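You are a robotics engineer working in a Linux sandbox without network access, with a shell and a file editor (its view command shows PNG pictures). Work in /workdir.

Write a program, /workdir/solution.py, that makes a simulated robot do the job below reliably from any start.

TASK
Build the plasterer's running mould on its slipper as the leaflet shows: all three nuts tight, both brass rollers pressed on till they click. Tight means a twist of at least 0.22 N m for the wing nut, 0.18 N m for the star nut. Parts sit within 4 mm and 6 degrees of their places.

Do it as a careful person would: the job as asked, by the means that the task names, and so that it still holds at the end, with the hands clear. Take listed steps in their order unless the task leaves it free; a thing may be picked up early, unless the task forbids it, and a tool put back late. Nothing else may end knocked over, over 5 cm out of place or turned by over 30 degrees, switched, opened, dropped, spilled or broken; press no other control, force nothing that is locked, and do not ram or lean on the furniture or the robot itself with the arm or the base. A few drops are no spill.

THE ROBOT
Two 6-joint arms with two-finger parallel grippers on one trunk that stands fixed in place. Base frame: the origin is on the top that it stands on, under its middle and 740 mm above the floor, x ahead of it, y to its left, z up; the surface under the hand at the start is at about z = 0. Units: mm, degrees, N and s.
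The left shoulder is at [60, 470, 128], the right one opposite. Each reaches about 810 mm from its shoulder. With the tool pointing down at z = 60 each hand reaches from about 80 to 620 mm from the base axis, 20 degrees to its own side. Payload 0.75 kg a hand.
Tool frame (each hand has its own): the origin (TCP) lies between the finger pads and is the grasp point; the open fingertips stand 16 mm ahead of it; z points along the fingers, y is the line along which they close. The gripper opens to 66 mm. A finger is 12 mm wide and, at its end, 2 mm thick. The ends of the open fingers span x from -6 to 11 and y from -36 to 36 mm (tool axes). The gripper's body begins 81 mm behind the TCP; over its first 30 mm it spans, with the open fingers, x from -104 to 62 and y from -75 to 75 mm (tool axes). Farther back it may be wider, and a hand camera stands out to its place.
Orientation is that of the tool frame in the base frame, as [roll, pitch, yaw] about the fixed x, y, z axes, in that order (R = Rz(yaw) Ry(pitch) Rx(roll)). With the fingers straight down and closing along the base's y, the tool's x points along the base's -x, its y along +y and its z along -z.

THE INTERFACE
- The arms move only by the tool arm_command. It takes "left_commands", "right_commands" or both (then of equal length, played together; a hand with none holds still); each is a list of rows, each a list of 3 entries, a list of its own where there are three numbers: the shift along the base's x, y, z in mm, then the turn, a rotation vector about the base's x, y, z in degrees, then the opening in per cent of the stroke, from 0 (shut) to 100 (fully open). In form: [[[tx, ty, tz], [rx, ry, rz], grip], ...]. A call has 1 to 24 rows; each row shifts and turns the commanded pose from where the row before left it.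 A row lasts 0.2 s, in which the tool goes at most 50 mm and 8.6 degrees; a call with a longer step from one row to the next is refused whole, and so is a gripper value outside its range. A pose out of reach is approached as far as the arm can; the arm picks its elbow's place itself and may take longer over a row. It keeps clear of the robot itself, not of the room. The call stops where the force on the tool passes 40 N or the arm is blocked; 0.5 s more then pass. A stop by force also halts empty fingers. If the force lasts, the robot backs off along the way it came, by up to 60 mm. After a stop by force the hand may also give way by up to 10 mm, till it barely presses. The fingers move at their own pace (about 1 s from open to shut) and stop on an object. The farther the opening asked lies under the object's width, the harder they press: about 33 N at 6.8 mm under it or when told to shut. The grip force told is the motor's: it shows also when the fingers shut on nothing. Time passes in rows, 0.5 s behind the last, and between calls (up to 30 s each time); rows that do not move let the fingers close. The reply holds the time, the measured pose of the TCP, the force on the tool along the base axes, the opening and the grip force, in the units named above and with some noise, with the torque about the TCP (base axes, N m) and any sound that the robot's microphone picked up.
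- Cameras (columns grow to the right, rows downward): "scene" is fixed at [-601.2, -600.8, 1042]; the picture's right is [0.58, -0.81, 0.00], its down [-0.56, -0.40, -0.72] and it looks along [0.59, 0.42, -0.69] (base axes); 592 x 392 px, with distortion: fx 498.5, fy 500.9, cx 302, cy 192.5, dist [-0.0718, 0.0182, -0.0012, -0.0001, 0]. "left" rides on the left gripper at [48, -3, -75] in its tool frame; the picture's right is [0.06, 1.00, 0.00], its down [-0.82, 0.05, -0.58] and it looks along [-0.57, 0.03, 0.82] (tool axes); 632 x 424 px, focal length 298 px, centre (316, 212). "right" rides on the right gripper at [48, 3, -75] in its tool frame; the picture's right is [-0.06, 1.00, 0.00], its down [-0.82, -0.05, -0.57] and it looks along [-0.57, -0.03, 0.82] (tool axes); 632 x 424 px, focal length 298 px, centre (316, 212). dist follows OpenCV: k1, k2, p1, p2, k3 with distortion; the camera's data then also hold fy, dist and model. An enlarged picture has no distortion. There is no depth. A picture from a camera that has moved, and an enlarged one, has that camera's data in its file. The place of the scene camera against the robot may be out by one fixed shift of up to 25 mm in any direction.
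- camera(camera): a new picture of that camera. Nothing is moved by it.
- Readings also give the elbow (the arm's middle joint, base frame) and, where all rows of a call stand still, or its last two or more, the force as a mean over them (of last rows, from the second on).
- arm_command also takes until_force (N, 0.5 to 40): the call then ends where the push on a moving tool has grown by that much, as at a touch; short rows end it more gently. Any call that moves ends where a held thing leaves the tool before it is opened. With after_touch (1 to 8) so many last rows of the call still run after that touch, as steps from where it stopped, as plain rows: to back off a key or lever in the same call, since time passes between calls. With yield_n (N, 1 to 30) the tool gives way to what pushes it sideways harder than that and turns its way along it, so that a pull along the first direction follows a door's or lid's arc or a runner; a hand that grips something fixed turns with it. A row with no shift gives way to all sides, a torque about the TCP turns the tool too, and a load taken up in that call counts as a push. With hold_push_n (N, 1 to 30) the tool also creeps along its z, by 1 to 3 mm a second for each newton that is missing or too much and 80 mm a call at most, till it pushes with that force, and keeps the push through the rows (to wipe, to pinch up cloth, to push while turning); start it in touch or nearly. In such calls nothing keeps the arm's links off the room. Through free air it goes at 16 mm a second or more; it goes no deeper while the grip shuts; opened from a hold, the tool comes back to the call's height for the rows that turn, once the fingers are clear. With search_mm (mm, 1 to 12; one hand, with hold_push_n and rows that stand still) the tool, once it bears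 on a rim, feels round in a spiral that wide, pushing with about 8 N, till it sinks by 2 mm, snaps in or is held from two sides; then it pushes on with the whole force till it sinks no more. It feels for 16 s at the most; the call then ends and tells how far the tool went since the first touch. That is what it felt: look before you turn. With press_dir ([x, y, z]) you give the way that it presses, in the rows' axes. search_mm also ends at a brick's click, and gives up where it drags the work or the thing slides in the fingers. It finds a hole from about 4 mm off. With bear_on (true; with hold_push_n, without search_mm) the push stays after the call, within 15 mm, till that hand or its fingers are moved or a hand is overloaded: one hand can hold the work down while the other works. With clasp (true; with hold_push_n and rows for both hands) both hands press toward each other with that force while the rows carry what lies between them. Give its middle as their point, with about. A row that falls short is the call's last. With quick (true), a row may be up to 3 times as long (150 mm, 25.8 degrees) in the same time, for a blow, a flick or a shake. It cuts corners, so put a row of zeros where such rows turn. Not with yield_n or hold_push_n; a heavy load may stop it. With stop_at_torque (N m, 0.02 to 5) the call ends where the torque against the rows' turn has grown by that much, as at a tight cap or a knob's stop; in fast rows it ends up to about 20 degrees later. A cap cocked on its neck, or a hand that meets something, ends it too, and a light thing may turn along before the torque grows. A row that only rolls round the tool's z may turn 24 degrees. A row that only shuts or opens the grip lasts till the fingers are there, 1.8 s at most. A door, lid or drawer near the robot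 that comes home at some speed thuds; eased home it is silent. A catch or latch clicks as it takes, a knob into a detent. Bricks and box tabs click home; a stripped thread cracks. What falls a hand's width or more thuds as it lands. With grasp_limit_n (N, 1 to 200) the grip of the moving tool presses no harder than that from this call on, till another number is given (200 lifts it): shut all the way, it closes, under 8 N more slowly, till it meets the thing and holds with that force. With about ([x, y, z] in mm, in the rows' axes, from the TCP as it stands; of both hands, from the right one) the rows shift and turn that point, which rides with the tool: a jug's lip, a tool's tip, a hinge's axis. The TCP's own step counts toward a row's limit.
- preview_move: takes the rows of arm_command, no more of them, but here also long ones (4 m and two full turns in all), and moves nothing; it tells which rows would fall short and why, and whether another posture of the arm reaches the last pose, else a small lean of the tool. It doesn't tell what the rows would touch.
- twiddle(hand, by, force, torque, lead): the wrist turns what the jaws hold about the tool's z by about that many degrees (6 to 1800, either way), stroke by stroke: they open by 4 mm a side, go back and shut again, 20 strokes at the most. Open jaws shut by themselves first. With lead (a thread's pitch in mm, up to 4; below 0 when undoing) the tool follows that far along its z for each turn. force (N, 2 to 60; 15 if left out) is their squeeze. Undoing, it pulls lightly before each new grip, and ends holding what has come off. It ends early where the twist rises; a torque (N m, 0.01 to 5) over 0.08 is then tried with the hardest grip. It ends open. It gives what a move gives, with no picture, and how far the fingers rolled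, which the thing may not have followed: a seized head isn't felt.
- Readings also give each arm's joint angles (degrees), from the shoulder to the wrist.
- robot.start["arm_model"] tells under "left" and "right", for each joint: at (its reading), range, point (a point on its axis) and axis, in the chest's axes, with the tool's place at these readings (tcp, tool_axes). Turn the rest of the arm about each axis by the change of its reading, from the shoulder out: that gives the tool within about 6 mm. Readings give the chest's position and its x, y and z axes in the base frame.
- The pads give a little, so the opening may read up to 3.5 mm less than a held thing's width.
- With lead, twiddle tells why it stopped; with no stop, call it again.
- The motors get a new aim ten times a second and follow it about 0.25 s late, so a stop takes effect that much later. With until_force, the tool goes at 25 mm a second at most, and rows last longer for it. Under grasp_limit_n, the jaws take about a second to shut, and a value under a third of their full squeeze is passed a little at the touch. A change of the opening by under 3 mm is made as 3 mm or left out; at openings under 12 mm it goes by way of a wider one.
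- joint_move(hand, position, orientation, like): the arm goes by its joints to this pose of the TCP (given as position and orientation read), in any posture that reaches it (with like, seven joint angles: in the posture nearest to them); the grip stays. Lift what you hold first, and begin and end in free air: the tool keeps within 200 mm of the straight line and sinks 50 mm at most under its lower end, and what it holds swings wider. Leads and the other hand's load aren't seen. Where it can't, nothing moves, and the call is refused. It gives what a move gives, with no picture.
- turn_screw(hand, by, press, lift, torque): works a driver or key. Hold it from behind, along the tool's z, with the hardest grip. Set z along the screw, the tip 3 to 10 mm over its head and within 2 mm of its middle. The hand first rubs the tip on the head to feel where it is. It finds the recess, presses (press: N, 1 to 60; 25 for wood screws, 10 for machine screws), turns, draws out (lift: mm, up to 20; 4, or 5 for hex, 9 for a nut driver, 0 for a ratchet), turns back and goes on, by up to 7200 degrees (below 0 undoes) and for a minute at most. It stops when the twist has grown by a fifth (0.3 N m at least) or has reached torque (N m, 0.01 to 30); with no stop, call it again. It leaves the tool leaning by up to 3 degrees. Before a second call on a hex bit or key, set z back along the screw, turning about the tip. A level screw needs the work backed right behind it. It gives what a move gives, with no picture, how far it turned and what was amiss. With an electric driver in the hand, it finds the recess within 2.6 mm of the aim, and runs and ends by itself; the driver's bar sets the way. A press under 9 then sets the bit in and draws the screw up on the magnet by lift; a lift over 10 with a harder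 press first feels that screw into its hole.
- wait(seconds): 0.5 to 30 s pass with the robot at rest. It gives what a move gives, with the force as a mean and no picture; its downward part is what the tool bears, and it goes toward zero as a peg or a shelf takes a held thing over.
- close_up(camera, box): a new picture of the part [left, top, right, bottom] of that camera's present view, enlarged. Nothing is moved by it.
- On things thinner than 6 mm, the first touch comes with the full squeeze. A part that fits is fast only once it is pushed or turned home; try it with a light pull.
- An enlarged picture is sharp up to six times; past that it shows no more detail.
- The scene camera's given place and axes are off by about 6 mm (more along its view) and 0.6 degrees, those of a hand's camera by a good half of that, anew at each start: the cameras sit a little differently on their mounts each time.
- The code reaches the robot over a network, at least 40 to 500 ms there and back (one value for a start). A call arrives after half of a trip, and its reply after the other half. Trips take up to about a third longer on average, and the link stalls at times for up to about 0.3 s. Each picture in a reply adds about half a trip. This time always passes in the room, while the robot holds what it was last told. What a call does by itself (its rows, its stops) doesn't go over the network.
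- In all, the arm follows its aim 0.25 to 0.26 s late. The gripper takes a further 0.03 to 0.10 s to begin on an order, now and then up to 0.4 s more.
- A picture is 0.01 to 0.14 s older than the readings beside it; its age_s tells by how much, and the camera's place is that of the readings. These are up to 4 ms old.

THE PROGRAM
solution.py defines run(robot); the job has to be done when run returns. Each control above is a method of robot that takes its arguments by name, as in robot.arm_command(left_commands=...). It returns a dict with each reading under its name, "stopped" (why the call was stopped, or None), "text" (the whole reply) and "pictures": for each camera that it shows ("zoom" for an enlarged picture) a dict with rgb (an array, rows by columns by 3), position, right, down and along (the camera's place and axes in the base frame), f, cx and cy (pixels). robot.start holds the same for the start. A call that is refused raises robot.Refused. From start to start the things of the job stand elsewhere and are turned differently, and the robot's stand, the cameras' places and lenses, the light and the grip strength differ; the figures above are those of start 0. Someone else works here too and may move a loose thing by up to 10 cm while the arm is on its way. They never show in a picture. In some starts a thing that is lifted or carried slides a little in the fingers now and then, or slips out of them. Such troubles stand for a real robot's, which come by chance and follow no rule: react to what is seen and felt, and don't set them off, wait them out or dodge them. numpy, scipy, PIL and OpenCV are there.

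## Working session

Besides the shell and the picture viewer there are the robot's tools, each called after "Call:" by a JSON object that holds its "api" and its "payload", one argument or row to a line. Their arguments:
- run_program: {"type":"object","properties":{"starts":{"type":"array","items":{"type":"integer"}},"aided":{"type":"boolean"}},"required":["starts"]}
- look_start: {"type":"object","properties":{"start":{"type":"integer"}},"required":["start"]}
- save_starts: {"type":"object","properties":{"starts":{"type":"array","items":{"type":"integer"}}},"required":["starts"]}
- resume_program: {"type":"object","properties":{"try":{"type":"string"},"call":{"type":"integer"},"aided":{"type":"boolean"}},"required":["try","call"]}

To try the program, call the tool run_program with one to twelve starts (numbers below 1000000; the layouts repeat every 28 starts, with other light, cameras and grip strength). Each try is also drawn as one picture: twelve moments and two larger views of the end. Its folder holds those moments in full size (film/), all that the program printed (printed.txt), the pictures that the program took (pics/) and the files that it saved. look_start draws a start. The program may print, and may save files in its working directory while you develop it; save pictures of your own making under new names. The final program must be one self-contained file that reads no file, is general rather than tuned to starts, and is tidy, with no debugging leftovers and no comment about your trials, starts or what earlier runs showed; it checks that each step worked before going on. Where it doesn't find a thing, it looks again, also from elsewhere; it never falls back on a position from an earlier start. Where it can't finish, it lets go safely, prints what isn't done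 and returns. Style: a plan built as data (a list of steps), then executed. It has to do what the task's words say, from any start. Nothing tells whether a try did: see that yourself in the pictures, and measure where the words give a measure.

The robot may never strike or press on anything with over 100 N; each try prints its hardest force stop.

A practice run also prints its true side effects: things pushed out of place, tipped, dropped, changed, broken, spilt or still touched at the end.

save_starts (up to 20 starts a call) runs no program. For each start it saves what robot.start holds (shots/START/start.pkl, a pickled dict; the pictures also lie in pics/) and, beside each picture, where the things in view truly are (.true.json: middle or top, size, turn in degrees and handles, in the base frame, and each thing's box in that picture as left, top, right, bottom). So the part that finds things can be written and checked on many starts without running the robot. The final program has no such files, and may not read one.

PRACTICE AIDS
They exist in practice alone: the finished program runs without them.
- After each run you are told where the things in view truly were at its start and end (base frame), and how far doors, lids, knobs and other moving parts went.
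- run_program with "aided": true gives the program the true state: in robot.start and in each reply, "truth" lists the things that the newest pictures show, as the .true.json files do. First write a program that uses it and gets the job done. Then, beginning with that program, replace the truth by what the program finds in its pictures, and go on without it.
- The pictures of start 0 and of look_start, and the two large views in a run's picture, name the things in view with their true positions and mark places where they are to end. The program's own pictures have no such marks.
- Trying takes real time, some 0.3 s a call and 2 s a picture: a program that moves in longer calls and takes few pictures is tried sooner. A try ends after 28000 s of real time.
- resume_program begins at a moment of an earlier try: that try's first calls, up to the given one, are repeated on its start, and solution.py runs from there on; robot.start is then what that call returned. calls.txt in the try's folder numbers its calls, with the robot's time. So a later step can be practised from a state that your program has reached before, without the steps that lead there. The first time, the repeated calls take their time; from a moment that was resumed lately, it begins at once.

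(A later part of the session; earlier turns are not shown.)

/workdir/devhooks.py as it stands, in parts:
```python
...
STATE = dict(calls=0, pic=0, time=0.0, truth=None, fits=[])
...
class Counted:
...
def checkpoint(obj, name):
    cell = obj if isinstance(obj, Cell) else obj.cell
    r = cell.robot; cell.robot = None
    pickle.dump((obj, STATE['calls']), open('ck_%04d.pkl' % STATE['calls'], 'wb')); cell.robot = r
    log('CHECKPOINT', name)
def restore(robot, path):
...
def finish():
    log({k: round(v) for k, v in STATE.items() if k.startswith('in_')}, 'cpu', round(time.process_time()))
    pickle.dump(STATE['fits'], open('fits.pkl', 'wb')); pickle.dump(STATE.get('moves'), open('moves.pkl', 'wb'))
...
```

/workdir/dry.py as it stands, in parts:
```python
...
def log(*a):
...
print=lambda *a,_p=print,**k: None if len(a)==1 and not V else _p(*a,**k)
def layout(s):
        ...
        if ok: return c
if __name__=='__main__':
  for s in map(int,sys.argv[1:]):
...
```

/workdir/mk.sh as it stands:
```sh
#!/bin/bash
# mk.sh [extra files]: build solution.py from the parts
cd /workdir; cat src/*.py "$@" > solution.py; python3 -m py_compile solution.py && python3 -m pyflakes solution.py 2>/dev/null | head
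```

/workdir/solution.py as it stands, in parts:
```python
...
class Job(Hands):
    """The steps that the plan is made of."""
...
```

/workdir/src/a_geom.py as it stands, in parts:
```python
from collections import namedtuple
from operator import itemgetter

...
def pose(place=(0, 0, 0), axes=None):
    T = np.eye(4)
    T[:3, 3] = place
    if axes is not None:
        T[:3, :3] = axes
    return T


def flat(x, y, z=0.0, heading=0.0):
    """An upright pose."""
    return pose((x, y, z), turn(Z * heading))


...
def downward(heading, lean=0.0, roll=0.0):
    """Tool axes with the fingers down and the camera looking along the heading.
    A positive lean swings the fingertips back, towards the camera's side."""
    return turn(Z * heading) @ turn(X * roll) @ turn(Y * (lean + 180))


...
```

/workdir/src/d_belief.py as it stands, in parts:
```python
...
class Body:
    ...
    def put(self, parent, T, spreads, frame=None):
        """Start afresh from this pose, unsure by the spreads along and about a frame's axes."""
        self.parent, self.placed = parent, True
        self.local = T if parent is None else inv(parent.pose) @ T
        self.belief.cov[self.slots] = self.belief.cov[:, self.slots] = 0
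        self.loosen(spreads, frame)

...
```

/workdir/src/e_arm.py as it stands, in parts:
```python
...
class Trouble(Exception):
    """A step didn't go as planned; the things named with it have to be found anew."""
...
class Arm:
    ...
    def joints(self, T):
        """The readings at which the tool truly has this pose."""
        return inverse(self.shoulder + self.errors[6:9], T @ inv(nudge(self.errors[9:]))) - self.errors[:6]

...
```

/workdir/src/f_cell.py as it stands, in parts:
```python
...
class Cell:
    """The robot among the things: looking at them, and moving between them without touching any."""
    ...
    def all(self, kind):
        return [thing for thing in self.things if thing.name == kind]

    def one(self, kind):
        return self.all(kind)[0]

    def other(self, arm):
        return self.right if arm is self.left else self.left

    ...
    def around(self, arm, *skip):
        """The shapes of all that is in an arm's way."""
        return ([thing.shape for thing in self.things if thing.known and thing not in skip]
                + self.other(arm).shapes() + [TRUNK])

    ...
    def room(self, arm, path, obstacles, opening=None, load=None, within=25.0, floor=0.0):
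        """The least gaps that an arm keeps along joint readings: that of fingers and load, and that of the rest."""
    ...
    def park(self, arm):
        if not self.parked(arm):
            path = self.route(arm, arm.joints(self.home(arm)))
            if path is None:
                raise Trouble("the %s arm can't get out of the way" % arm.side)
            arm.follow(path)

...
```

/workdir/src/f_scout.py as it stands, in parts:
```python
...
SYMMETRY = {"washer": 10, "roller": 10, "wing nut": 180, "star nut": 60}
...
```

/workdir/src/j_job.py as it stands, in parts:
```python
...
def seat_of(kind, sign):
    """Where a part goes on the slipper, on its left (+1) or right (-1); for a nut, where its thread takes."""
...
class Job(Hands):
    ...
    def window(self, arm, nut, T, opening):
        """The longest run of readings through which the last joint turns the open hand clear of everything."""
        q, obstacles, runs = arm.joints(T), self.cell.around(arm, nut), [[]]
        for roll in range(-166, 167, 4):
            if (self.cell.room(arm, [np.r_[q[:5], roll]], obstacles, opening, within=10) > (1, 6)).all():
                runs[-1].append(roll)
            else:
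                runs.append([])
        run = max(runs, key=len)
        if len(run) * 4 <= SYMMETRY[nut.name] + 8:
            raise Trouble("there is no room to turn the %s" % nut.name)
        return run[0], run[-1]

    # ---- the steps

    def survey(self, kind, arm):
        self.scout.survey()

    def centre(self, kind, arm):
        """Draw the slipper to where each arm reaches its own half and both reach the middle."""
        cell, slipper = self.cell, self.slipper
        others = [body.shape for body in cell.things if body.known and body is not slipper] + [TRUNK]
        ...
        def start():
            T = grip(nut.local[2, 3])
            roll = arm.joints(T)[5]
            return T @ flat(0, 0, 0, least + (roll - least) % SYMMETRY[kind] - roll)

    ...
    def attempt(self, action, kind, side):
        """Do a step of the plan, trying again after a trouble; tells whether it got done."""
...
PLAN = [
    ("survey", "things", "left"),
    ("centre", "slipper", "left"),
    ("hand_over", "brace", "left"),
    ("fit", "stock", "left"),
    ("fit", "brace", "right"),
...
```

```bash
cd /workdir && cat src/g_hands.py
```

```text
# ---------------------------------------------------------------- grips

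Grip = namedtuple("Grip", "cost pose held width")
Move = namedtuple("Move", "cost grip opening")
SLID, NUDGED = (2, 2, 2, 6, 6, 6), (3, 3, 0.3, 0.3, 0.3, 4)
FAIR = 10.0
PADS, FINGERTIPS = np.array([3.15, 0.0, 10.5]), np.array([3.15, 0.0, 15.5])


def pinch(point, heading, lean, roll=0.0):
    """The tool's pose with the ends of its pads on both sides of a point."""
    axes = downward(heading, lean) @ turn(X * roll)
    return pose(point - axes @ PADS, axes)


def cornered(height, lean):
    """Where the pads have to be for the lowest corner of the fingertips to be at this height."""
    return Z * (height + 5 * np.sqrt(2) * np.cos(np.radians(abs(lean) - 45)))


def grips(point, width, headings, leans, cost=0.0, skews=(0,), rolls=(0,)):
    """Grips at a point, or with the fingertips' corner at a height. Closing turns the thing by their skew and roll."""
    return [Grip(cost + (lean / 35) ** 2 + abs(skew) / 20 + abs(roll) / 8,
                 pinch(spot, heading + skew, lean, roll), pinch(spot, heading, lean), width)
            for lean in leans for spot in [cornered(point, lean) if np.isscalar(point) else np.array(point, float)]
            for heading in headings for skew in skews for roll in rolls]


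ALL_ROUND, LEANS, STEEP, TILTS = range(0, 360, 10), range(-56, 57, 4), range(-56, 57, 8), (-22, -11, 11, 22)
ACROSS = [90 + side + off for side in (0, 180) for off in range(-30, 31, 10)]
GRIPS = {kind: sorted(ways, key=first) for kind, ways in {
    "slipper": grips((41.7, 0, 17), 32.6, (90, 270), range(-12, 13, 6)),
    "stock": grips((14, 0, 106), 18, (0, 180), range(-28, 29, 7)),
    "template": grips((-42.5, -10.75, 137), 2.5, (0, 180), range(-28, 29, 7)),
    "brace": grips((0, 23, 54), 15.8, (90, 270), range(-42, 43, 7)),
    "washer": grips(0.4, 21.5, ALL_ROUND, LEANS) + grips((0, 0, 4.5), 21.5, ALL_ROUND, (-52, -46, -40, 40, 46, 52), 0, rolls=(-10, 10)),
    "wing nut": grips(2.0, 15, ACROSS, LEANS) + grips(3.0, 15, ACROSS, STEEP, rolls=TILTS) + grips((0, 0, 16), 41, (0, 180), LEANS, 0.5)
    + [grip for y in (-15.5, 15.5) for grip in grips((0, y, 17), 3.6, (90, 270), STEEP, 1.5, (-40, -20, 0, 20, 40), (-15, 0, 15))],
    "star nut": grips((0, 0, 22.5), 30, range(30, 360, 60), LEANS, 0, (-20, -10, 0, 10, 20))
    + grips((0, 0, 22.5), 31, ALL_ROUND, STEEP, 1.0, rolls=(0,) + TILTS),
    "roller": grips(4.0, 24, ALL_ROUND, LEANS) + grips((0, 0, 12), 24, ALL_ROUND, STEEP, rolls=TILTS),
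}.items()}
FINE_SKINS = {kind: skin(SHAPES[kind], 2.5) for kind in SYMMETRY}


def span(kind, grip):
    """The opening at which the fingers just clear a thing as they come down to a grip."""
    if kind not in FINE_SKINS:
        return grip.width + 1
    x, y, z = (at(inv(grip.pose), np.vstack([FINE_SKINS[kind] - Z * rise for rise in (0, 6, 12)])) - FINGERTIPS).T
    return 2 * (np.abs(y) + 0.1 * z)[(z < 1) & (np.abs(x) < 5.5 - 0.28 * z)].max(initial=grip.width / 2)


def overhang(T, opening, level):
    """How far a tool pose has to rise for the fingers to stay above a level."""
    return max(level + 0.3 - at(T, finger_skin(opening))[:, 2].min(), 0.0)


def remembered(method):
    """Has a method of an arm, a tool pose and further values keep its answers till the hands' memo is cleared."""
    def lookup(self, arm, T, *rest):
        key = (method, arm, np.round(T * 20).astype(int).tobytes(), rest)
        if key not in self.memo:
            self.memo[key] = method(self, arm, T, *rest)
        return self.memo[key]
    return lookup


# ---------------------------------------------------------------- taking and putting

class Hands:
    """Taking things and putting them somewhere."""

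    def __init__(self, cell):
        self.cell, self.failures, self.memo = cell, [], {}

    def footing(self, T):
        """The level that the fingers have to stay above for a thing in this pose."""
        tray = self.cell.one("tray")
        return tray.solids[0].high[2] if over(tray, T[:3, 3]) else round(T[2, 3], 1)

    def obstacles(self, thing, level):
        """All but a thing itself that stands higher than a level."""
        if (thing, level) not in self.memo:
            bodies = [body.shape for body in self.cell.things if body.known and body is not thing] + [TRUNK]
            kept = [([solid for solid in solids if at(T, solid.corners)[:, 2].max() > level + 2], T) for solids, T in bodies]
            self.memo[thing, level] = [body for body in kept if body[0]]
        return self.memo[thing, level]

    @remembered
    def strain(self, arm, T):
        """How ill a tool pose suits an arm; infinite where it is out of reach. Poses like those that failed count as ill."""
        q = arm.joints(T)
        if joint_room(q) < 1.0 or joint_room(arm.joints(moved(T, Z * 30))) < 0.3:
            return np.inf
        failed = sum(3 * np.exp(-(norm(step_of(inv(F) @ T)) / 18) ** 2) for F in self.failures)
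        return failed + 1.0 / joint_room(q) + 0.3 * (q[3] / 60) ** 2 + (max(50 - q[2], 0) / 30) ** 2 + 0.2 * (q[5] / 170) ** 2

    @remembered
    def crowding(self, arm, T, opening, thing, level):
        """How narrow it is for the hand to go straight down to a pose at a thing; infinite if it can't."""
        obstacles, spare = self.obstacles(thing, level), arm.spare(arm.joints(T), opening)
        if spare < -4 or overhang(T, opening, level) > 0.6 or at(T, HAND_SKIN)[:, 2].min() < level + 9:
            return np.inf
        if gaps(at(T, finger_skin(opening)), obstacles, 1).min() < 0.7:
            return np.inf
        path = [arm.joints(moved(T, Z * rise)) for rise in (0, 6, 15, 30)]
        fingers, rest = self.cell.room(arm, path, obstacles, opening, within=16, floor=-16)
        return 3 / fingers + 12 / rest + (max(14 - spare, 0) / 6) ** 2 if fingers > 0.7 and rest > 4 else np.inf

    def ending(self, arm, T, width, thing, level):
        """How ill it suits to let go of a thing at this tool pose, or as much higher as the fingers need."""
        cost = self.strain(arm, T)
        rise = overhang(T, width + 8, level) if cost < np.inf else np.inf
        return np.inf if rise > 6 else cost + rise / 4 + self.crowding(arm, moved(T, Z * rise), width + 8, thing, level)

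    def moves(self, arm, thing, start, goals, bound=np.inf):
        """The ways for an arm to take a thing from a pose to one of the goals at less than a cost, the best first."""
        here, there = self.footing(start), self.footing(goals[0])
        found = []
        for grip in GRIPS[thing.name]:
            if grip.cost + 2.2 >= bound:
                break
            T, best = start @ grip.pose, (np.inf, OPEN)
            cost = grip.cost + self.strain(arm, T)
            for slack in (4, 8, 13) if cost + 2.1 < bound else ():
                opening = min(span(thing.name, grip) + slack, OPEN)
                crowding = self.crowding(arm, T, opening, thing, here)
                if crowding == np.inf:
                    break
                best = min(best, (cost + 4 / slack + crowding, opening))
            if best[0] + 0.9 < bound:
                more, goal = min(((self.ending(arm, goal @ grip.held, grip.width, thing, there), goal) for goal in goals), key=first)
                if best[0] + more < bound:
                    found.append(Move(best[0] + more, grip, best[1]))
                    tight = min(arm.spare(arm.joints(U), best[1]) for U in (T, goal @ grip.held)) < 14
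                    bound = min(bound, found[-1].cost + 3 * tight)
        return sorted(found, key=first)

    def passes(self, arm, T, opening):
        """Whether the robot's own check lets the hand go to a pose with this opening."""
        if arm.spare(arm.joints(T), opening) > 18:
            return True
        if abs(arm.grip - opening) > 0.5:
            arm.set_grip(opening)
        return self.cell.reaches(arm, T)

    def choose(self, arm, things, goals, limit=np.inf):
        """The best way within a limit of cost to take one of the things to one of the goals: (thing, move) or None."""
        options = [(thing, move) for thing in things for move in self.moves(arm, thing, thing.pose, goals, limit)]
        for thing, move in sorted(options, key=lambda option: option[1].cost)[:14]:
            if self.passes(arm, thing.pose @ move.grip.pose, move.opening):
                return thing, move
        return None

    def watch(self, arm, thing, *others):
        """Look at a thing, first in the whole view with all round it and then enlarged."""
        cell, self.memo = self.cell, {}
        slacks = {thing: SLID if thing.parent is arm else NUDGED}
        seen = cell.look(arm, [*others, thing], slacks=slacks)[thing]
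        points = at(thing.pose, SKINS[thing.name])
        if cell.frame(arm, points) is not None:
            seen = cell.look(arm, [thing], points, slacks)[thing]
        return seen

    def confirm(self, arm, thing, *others):
        """Make sure that a thing is about where it should be, if need be from other sides."""
        for attempt in range(3):
            if self.watch(arm, thing, *others):
                return
            here = unit(thing.pose[:3, 3] - arm.camera.pose[:3, 3])
            if attempt == 2 or not self.cell.go_and_see(arm, at(thing.pose, SKINS[thing.name][::20]), 170, liking=lambda ray: -ray @ here):
                raise Trouble("the %s isn't where it should be" % thing.name, thing)

    def approach(self, arm, thing, local, opening):
        """Bring the hand to 2 mm above a tool pose in a thing's frame, looking at the thing on the way."""
        cell = self.cell
        hover = Z * max(at(thing.pose, SKINS[thing.name])[:, 2].max() + 14 - at(thing.pose @ local, PADS)[2], 25)
        arm.set_grip(opening)
        cell.travel(arm, moved(thing.pose @ local, hover))
        arm.pause()
        if not self.watch(arm, thing, *cell.landmarks(thing)):
            self.failures.append(thing.pose @ local)
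            raise Trouble("the %s isn't where it was" % thing.name, thing)
        if self.crowding(arm, thing.pose @ local, max(opening - 4, 0), thing, self.footing(thing.pose)) == np.inf:
            raise Trouble("there is too little room at the %s" % thing.name)
        arm.settle(moved(thing.pose @ local, hover - Z * 4), 1.5)
        arm.line(moved(thing.pose @ local, Z * 4))
        cell.look(arm, [thing], at(thing.pose, SKINS[thing.name]))
        arm.settle(moved(thing.pose @ local, Z * 2), 1.0, tries=3)

    def take(self, arm, thing, move):
        grip = move.grip
        self.cell.park(self.cell.other(arm))
        self.approach(arm, thing, grip.pose, move.opening)
        arm.line(thing.pose @ grip.pose, free=False)
        off = step_of(inv(arm.pose) @ thing.pose @ grip.pose)
        log('   off', off, arm.short)
        self.failures.append(arm.pose)
        if abs(off[1]) > (move.opening - span(thing.name, grip)) / 2 + 1 or norm(off[:3]) > (3.5 if thing.name == "washer" else 6):
            raise Trouble("the fingers don't get round the %s" % thing.name)
        arm.set_grip(0)
        if not max(grip.width - 4.5, 0.3 * grip.width) < arm.opening < grip.width + 4.5:
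            raise Trouble("the fingers missed the %s" % thing.name, thing)
        self.failures.pop()
        held = arm.pose @ nudge(off * (1, 0, 1, 0, 1, 0)) @ inv(grip.held)
        turned = np.abs(step_of(inv(grip.held) @ grip.pose)) * (0, 0, 0, 0.5, 0.5, 0.5)
        thing.put(arm, held, turned + (1.2, 0.6, 1.2, 1.5, 3, 2), arm.pose @ pose(PADS))
        arm.load, arm.clamp = thing, arm.opening

    @staticmethod
    def lift(arm, height):
        arm.line(moved(arm.pose, Z * height))

    def grab(self, arm, thing, move):
        """Take a thing, lift it clear, and see how it lies in the fingers."""
        self.take(arm, thing, move)
        self.lift(arm, {"stock": 40, "template": 25}.get(thing.name, 30))
        seen = self.watch(arm, thing)
        log('in hand', thing.name, seen, arm.opening, step_of(inv(move.grip.held) @ inv(thing.local)))

    @staticmethod
    def tool_for(arm, T):
        """The tool's pose that brings its load to this pose."""
        return T @ inv(arm.load.local)

    def landing(self, arm, goals):
        """The goal that suits the load best as it lies in the hand."""
        level = self.footing(goals[0])
        return min(goals, key=lambda goal: min(self.ending(arm, self.tool_for(arm, goal), arm.clamp, arm.load, level), 50)
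                   + self.strain(arm, self.tool_for(arm, goal)) / 100)

    def let_go(self, arm, parent, T, spreads):
        """Open the fingers, note the load as resting in that pose, and rise clear of it."""
        thing, arm.load = arm.load, None
        arm.set_grip(min(arm.opening + 9, OPEN))
        thing.put(parent, T, spreads)
        tips = at(arm.pose, finger_skin(arm.opening))[:, 2].min()
        self.lift(arm, max(at(T, SKINS[thing.name])[:, 2].max() + 16 - tips, 20))

    def lower(self, arm, goal, entry):
        """Let the load down in short, light steps; gives how far above the goal it stopped."""
        thing = arm.load
        for step in (4, 4, 6, 7, 7, 7, 7, 7):
            before = thing.pose[2, 3] - goal[2, 3]
            arm.line(self.tool_for(arm, moved(goal, Z * max(min(before, entry) - step, -1.5))), 6, free=False)
            height = thing.pose[2, 3] - goal[2, 3]
            log('   lower', step_of(inv(goal) @ thing.pose))
            if height < 0.7 or before - height < 1.0:
                break
        return height

    def sighting(self, arm, T, target):
        """A tool pose near this one from which the hand's camera sees some points past its load."""
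        cell, thing = self.cell, arm.load
        obstacles, load = cell.around(arm, thing), at(thing.local, SKINS[thing.name])
        rated = []
        for heading in range(0, 360, 30):
            for far in (0, 12, 24):
                near = moved(T, turn(Z * heading) @ X * far)
                eye, q = at(near, arm.camera.local[:3, 3]), arm.joints(near)
                depth = cast(obstacles + [(arm.fingers.solids, near), (thing.solids, near @ thing.local)], eye, unit(target - eye))[0]
                hidden = (depth < np.linalg.norm(target - eye, axis=1) - 6).mean()
                if joint_room(q) > 0.5:
                    rated.append((hidden + far / 100, len(rated), near, q))
        for _, _, near, q in sorted(rated):
            if cell.room(arm, [q], obstacles, load=load).min() > 7:
                return near
        return T

    def put(self, arm, parent, goals, entry=0.0, mouth=(0, 0, 0), near_enough=3.5):
        """Bring the load to one of the goals, on a thing or on the bench, and let go of it there; gives its pose on that.
        It starts to go onto a pin or into a hole at the height of entry, with the point that is its mouth."""
        cell, thing = self.cell, arm.load
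        local = self.landing(arm, goals) if parent is None else inv(parent.pose) @ self.landing(arm, goals)

        def goal(height=0.0):
            return moved(local if parent is None else parent.pose @ local, Z * height)

        def ring():
            return at(goal(entry), np.array(mouth) + [(x, y, 0) for x in (-7, 0, 7) for y in (-7, 0, 7)])

        def look(things, enlarged=True):
            points = np.vstack([at(thing.pose, SKINS[thing.name]), ring()]) if enlarged else None
            return cell.look(arm, things, points, {thing: SLID, parent: NUDGED})

        near = [body for body in cell.things if parent is not None and (
            body is parent or body.parent is parent and norm(body.pose[:3, 3] - goal()[:3, 3]) < 150)]
        rise = overhang(self.tool_for(arm, goal()), arm.clamp + 8, goal()[2, 3])
        entry = max(entry, rise)
        cell.travel(arm, self.sighting(arm, self.tool_for(arm, goal(entry + 15)), ring()))
        arm.pause()
        seen = [look(near + [thing], enlarged) for enlarged in (False, True)]
        if near and not any(result[body] for result in seen for body in near):
            raise Trouble("the %s isn't where it was" % parent.name, parent)
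        arm.line(self.tool_for(arm, goal(entry + 7)))
        for _ in range(3):
            look([thing] + near)
            arm.settle(self.tool_for(arm, goal(entry + 3)), 0.6 if entry > rise else 1.0, at(thing.local, mouth))
            log('   aligned', step_of(inv(goal()) @ thing.pose))
            if self.lower(arm, goal(rise), entry - rise) < near_enough:
                self.let_go(arm, parent, goal(), (0.4, 0.4, 1.5, 0.5, 0.5, 1.5) if entry > rise else (1, 1, 0.1, 0.1, 0.1, 2))
                return local
            arm.line(self.tool_for(arm, goal(entry + 5)))
            thing.loosen((0.5, 0.5, 0.5, 1, 1, 0.5))
        raise Trouble("the %s doesn't go on" % thing.name)

    def drag(self, arm, washer, goals):
        """Draw a washer that can't be pinched into the open, with a corner of the shut fingertips in its hole."""
        level, hole = self.footing(washer.pose), at(washer.pose, Z * 5)
        obstacles = self.obstacles(washer, level)
        start = np.r_[hole[:2], level + 2.5]
        if hole[2] > level + 13:
            return False

        def gap(a, b):
            return gaps(np.linspace(a, b, 15), obstacles, 40).min()

        rays = [turn(Z * heading) @ X for heading in range(0, 360, 15)]
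        turns = [start + ray * far for ray in rays for far in (7, 14, 24) if gap(start, start + ray * far) > min(gap(start, start), 11.5) - 0.3]
        ways = [(via, via + ray * far) for via in turns if gap(via, via) > 12 for ray in rays[::2] for far in (10, 25, 40)]
        ways = [(via, end) for via, end in ways if gap(via, end) > 12
                and all(self.footing(pose(end * (1, 1, 0) + 11 * ray)) == level for ray in rays[::6])]
        ways.sort(key=lambda way: (norm(way[0] - start) + norm(way[1] - way[0])) / 6 - min(gap(way[1], way[1]), 32) - way[1][0] / 8)
        tried = []
        for via, end in ways:
            if len(tried) < 8 and all(norm(end - other) > 10 for other in tried):
                tried.append(end)
                moves = self.moves(arm, washer, pose(end - Z * 2.5), goals, FAIR)
                points = [hole - Z * 3, start + unit(via - start) * 6 - Z * 0.5, via - Z * 0.5, end - Z * 0.5]
                rated = [(sum(self.strain(arm, T) + self.crowding(arm, T, 0, washer, level) for T in path) + 4 * grip.cost, k, path)
                         for k, grip in enumerate(grips(0, 0, ALL_ROUND, (-52, -45, -38, 38, 45, 52)) * bool(moves))
                         for path in [[pose(point) @ grip.pose for point in points]]]
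                for cost, _, path in sorted(rated)[:6]:
                    if cost < np.inf and all(self.passes(arm, T, 0) for T in path):
                        log('drag', start, via, end, cost, moves[0].cost)
                        self.cell.park(self.cell.other(arm))
                        self.approach(arm, washer, inv(washer.pose) @ moved(path[0], Z * 2), 0)
                        shift = at(washer.pose, Z * 5) - hole
                        for T in path:
                            arm.line(moved(T, shift * (1, 1, 0)), 5, free=False)
                        self.lift(arm, 30)
                        washer.put(None, pose(end - Z * 2.5 + shift * (1, 1, 0)), (2, 2, 0.1, 0.1, 0.1, 2))
                        self.confirm(arm, washer, *self.cell.landmarks(washer))
                        return True
        return False
```

```bash
cd /workdir && cat off.py && cat > t21.py <<'E'
exec(open('dry.py').read().split("if __name__")[0])
c=layout(10);J=Job(c);S=J.slipper
for sx,sy,sh in ((208,-3,0),(196,-20,-6),(216,16,6),(196,16,6),(196,-20,6),(216,16,-6)):
    S.put(None,flat(sx,sy,0,sh),np.zeros(6))
    c.one('stock').put(S,S.pose@seat_of('stock',1).pose,np.zeros(6))
    for k,arm in enumerate(c.arms):
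        c.all('brace')[k].put(S,S.pose@seat_of('brace',arm.sign).pose,np.zeros(6))
        c.all('wing nut')[k].put(S,S.pose@seat_of('wing nut',arm.sign).pose,np.zeros(6))
    for k,arm in enumerate(c.arms):
        c.park(c.other(arm))
        nut=c.all('wing nut')[k]
        T=S.pose@pose(np.r_[nut.local[:2,3],39+20.5],downward(66))
        q=arm.joints(T);ob=c.around(arm,nut)
        print((sx,sy,sh),arm.side,' '.join('%d:%.0f/%.0f'%(r,*c.room(arm,[np.r_[q[:5],r]],ob,52,within=10)) for r in range(-170,171,8) if c.room(arm,[np.r_[q[:5],r]],ob,52,within=10).min()<9.9))
E
python3 t21.py
```

```text
# offline helpers: exec(open('off.py').read())
import os,glob,json,pickle,sys
os.environ['OMP_NUM_THREADS']='1'
exec(''.join(open(f).read() for f in sorted(glob.glob('/workdir/src/*.py'))))
from PIL import Image
np.set_printoptions(precision=2, suppress=True, linewidth=200)
rng=np.random.default_rng(0)
def load_pic(path):
    d=json.load(open(path[:-4]+'.json'));d['rgb']=np.array(Image.open(path).convert('RGB'));return Picture(d)
def run_pics(run):
    calls=[int(l.split()[0]) for l in open(run+'/calls.txt') if l.split()[-1] in('camera','close_up')]
    files=[f for f in sorted(glob.glob(run+'/pics/*.png')) if not os.path.basename(f).startswith('000')]
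    return dict(zip(calls[-len(files):],files))
def others_of(f):
    op,links=f['arm2']
    return [(SHAPES[n],T) for n,T in f['others']]+[(finger_shape(op),links[0]),(HAND,links[0]),(LINK,links[1]),(LINK,links[2]),TRUNK,(finger_shape(f['opening']),f['tool'])]
def overlay(pic,cam,body,others,im=None):
    im=pic.rgb.copy() if im is None else im
    o=Outline(pic,cam,body,others,5)
    if len(o.points):
        off,w=find_edges(pic,o,3)
        for p,a,b in zip(o.pixels,off,w): cv2.circle(im,tuple(int(v) for v in np.round(p*8)),7,(0,255,255) if b>.25 and abs(a)<1.2 else (255,0,255),-1,cv2.LINE_AA,3)
    return im
_m = sys.modules['devmod'] = type(sys)('devmod')
for _k, _v in list(globals().items()):
    if isinstance(_v, type) and _v.__module__ == __name__: setattr(_m, _k, _v)
def log(*a): print(*a)
def load_ck(path):
    obj,n=pickle.load(open(path,'rb'));cell=obj if isinstance(obj,Cell) else obj.cell
    for t in cell.things: t.solids=SHAPES[t.name]
    for a in cell.arms: a.fingers.solids = finger_shape(a.opening)
    return obj
Cell.reaches=lambda s,a,T: True
def truth_cell(s):
    class Rb: start=pickle.load(open(f'/workdir/shots/{s}/start.pkl','rb'))
    c=Cell(Rb);d=json.load(open(f'/workdir/shots/{s}/pics/000_scene.true.json'))['things']
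    src=open('/workdir/devhooks.py').read();exec(src[src.index('def from_truth'):src.index('def checkpoint')],globals());from_truth(c,d);return c
(208, -3, 0) left -114:8/10 -106:6/10 -98:5/10 -90:4/10 -82:4/10 -74:4/10 -66:4/10 -58:4/10 -50:5/10 -42:5/10 -34:7/10 -26:8/10 30:10/3 38:10/5 46:10/5 54:10/3 62:10/8 78:9/10 86:7/10 94:6/10 102:5/10 110:4/10 118:4/10 126:4/10 134:4/10 142:4/10 150:4/10 158:6/10 166:7/10
(208, -3, 0) right -170:9/10 -162:6/10 -154:5/10 -146:4/10 -138:4/10 -130:4/10 -122:4/10 -114:4/10 -106:5/10 -98:5/10 -90:6/10 -82:8/10 -58:10/3 -50:10/4 -42:10/5 -34:10/4 -26:10/6 22:9/10 30:7/10 38:6/10 46:5/10 54:5/10 62:4/10 70:4/10 78:4/10 86:4/10 94:4/10 102:5/10 110:7/10
(196, -20, -6) left -106:7/10 -98:5/10 -90:4/10 -82:4/10 -74:4/10 -66:4/10 -58:4/10 -50:5/10 -42:5/10 -34:6/10 -26:7/10 -18:9/10 30:10/7 38:10/4 46:10/5 54:10/4 62:10/3 86:8/10 94:6/10 102:5/10 110:5/10 118:4/10 126:4/10 134:4/10 142:4/10 150:4/10 158:5/10 166:6/10
(196, -20, -6) right -162:8/10 -154:6/10 -146:5/10 -138:4/10 -130:4/10 -122:4/10 -114:4/10 -106:4/10 -98:5/10 -90:5/10 -82:6/10 -74:8/10 -50:10/3 -42:10/4 -34:10/5 -26:10/4 -18:10/7 30:9/10 38:7/10 46:6/10 54:5/10 62:5/10 70:4/10 78:4/10 86:4/10 94:4/10 102:4/10 110:5/10 118:7/10
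(216, 16, 6) left -122:10/10 -114:7/10 -106:5/10 -98:4/10 -90:4/10 -82:4/10 -74:4/10 -66:4/10 -58:5/10 -50:5/10 -42:6/10 -34:7/10 -26:10/10 22:10/5 30:10/4 38:10/5 46:10/4 54:10/4 70:10/10 78:8/10 86:6/10 94:5/10 102:5/10 110:4/10 118:4/10 126:4/10 134:4/10 142:4/10 150:5/10 158:6/10 166:9/10
(216, 16, 6) right -170:6/10 -162:5/10 -154:4/10 -146:4/10 -138:4/10 -130:4/10 -122:4/10 -114:5/10 -106:5/10 -98:6/10 -90:8/10 -82:10/10 -66:10/4 -58:10/4 -50:10/5 -42:10/4 -34:10/5 14:10/10 22:7/10 30:6/10 38:5/10 46:5/10 54:4/10 62:4/10 70:4/10 78:4/10 86:4/10 94:5/10 102:7/10 110:10/10
(196, 16, 6) left -122:8/10 -114:6/10 -106:5/10 -98:4/10 -90:4/10 -82:4/10 -74:4/10 -66:4/10 -58:5/10 -50:5/10 -42:6/10 -34:8/10 22:10/3 30:10/5 38:10/4 46:10/4 54:10/8 70:9/10 78:7/10 86:6/10 94:5/10 102:5/10 110:4/10 118:4/10 126:4/10 134:4/10 142:4/10 150:5/10 158:7/10
(196, 16, 6) right -170:7/10 -162:5/10 -154:4/10 -146:4/10 -138:4/10 -130:4/10 -122:4/10 -114:5/10 -106:5/10 -98:6/10 -90:7/10 -82:9/10 -66:10/7 -58:10/4 -50:10/4 -42:10/5 -34:10/3 22:8/10 30:6/10 38:5/10 46:5/10 54:4/10 62:4/10 70:4/10 78:4/10 86:4/10 94:5/10 102:6/10 110:9/10
(196, -20, 6) left -122:8/10 -114:6/10 -106:5/10 -98:4/10 -90:4/10 -82:4/10 -74:4/10 -66:4/10 -58:5/10 -50:6/10 -42:7/10 -34:8/10 14:10/10 22:10/3 30:10/4 38:10/5 46:10/3 70:8/10 78:7/10 86:6/10 94:5/10 102:4/10 110:4/10 118:4/10 126:4/10 134:4/10 142:5/10 150:6/10 158:8/10
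(196, -20, 6) right -170:6/10 -162:5/10 -154:4/10 -146:4/10 -138:4/10 -130:4/10 -122:4/10 -114:5/10 -106:5/10 -98:6/10 -90:8/10 -82:10/10 -66:10/4 -58:10/4 -50:10/5 -42:10/4 -34:10/5 14:10/10 22:7/10 30:6/10 38:5/10 46:5/10 54:4/10 62:4/10 70:4/10 78:4/10 86:4/10 94:5/10 102:7/10 110:10/10
(216, 16, -6) left -106:9/10 -98:6/10 -90:5/10 -82:4/10 -74:4/10 -66:4/10 -58:4/10 -50:4/10 -42:5/10 -34:5/10 -26:6/10 -18:8/10 38:10/3 46:10/4 54:10/4 62:10/4 70:10/7 86:9/10 94:7/10 102:6/10 110:5/10 118:5/10 126:4/10 134:4/10 142:4/10 150:4/10 158:4/10 166:5/10
(216, 16, -6) right -162:8/10 -154:6/10 -146:5/10 -138:4/10 -130:4/10 -122:4/10 -114:4/10 -106:4/10 -98:5/10 -90:5/10 -82:6/10 -74:8/10 -50:10/3 -42:10/4 -34:10/5 -26:10/4 -18:10/8 30:9/10 38:7/10 46:6/10 54:5/10 62:4/10 70:4/10 78:4/10 86:4/10 94:4/10 102:4/10 110:6/10 118:7/10
```

```bash
cd /workdir && python3 - <<'E'
import re
p='src/j_job.py';s=open(p).read()
a=s.index('        q, obstacles, runs = arm.joints(T)');b=s.index('    # ---- the steps')
s=s[:a]+'''        q, obstacles = arm.joints(T), self.cell.around(arm, nut)
        rooms = {roll: self.cell.room(arm, [np.r_[q[:5], roll]], obstacles, opening, within=10) for roll in range(-168, 169, 3)}
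        for margin in (6, 5, 4, 3):
            runs = groupby(rooms, key=lambda roll: (rooms[roll] > (1, margin)).all())
            run = max((list(rolls) for clear, rolls in runs if clear), key=len, default=[0])
            if run[-1] - run[0] > SYMMETRY[nut.name] + 4:
                return run[0], run[-1]
        raise Trouble("there is no room to turn the %s" % nut.name)

'''+s[b:]
open(p,'w').write(s)
p='src/a_geom.py';s=open(p).read()
s=s.replace('from operator import','from itertools import groupby\nfrom operator import');open(p,'w').write(s)
E
cat > exp6.py <<'E'
def run(robot):
    robot=Counted(robot);t0=time.time()
    if robot.start['time']>0:
        J=restore(robot,open('/workdir/resume.txt').read().strip())
    else:
        J=Job(Cell(robot));J.n=0
    try:
        while J.n<len(PLAN):
            log('STEP',J.n,*PLAN[J.n],'real %.0f'%(time.time()-t0))
            if not J.attempt(*PLAN[J.n]): print('FAILED',PLAN[J.n]);break
            J.n+=1;J.memo={};checkpoint(J,J.n)
    except Exception: log(traceback.format_exc());print(traceback.format_exc()[-400:])
    finish();print('step',J.n,'real %.0f'%(time.time()-t0),'sim %.0f'%STATE['time'])
E
./mk.sh devhooks.py exp6.py; (python3 -u dry.py 10 > d1.txt &  python3 -u dry.py 4 > d2.txt; wait); cat d1.txt d2.txt
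```

```text
10 85s [r brac>194,63,22 2.9] stoc 2.5 brac 2.5 brac 2.6 wash 3.8 [DRAG 12,-318>21,-308>30,-303 11 3.6] [r wash>249,-9,146 3.7] wash 2.5 wing 3.2 w198 [r wing>249,-9,146 3.2] wing 2.7 w189 temp 3.0 star 3.0 w336 roll 2.7 press 1.4 roll 8.6 press 1.3
4 99s [r brac>198,72,22 2.9] stoc 2.5 brac 2.4 brac 2.6 wash 3.9 [DRAG 28,-341>33,-336>45,-314 11 3.6] [r wash>250,-3,146 3.7] wash 2.5 wing 3.0 w192 [r wing>250,-3,146 2.7] wing 2.6 w192 temp 3.0 star 6.5 w336 roll 2.7 press 1.3 [l roll>250,-3,146 3.3] roll 2.6 press 1.3
```

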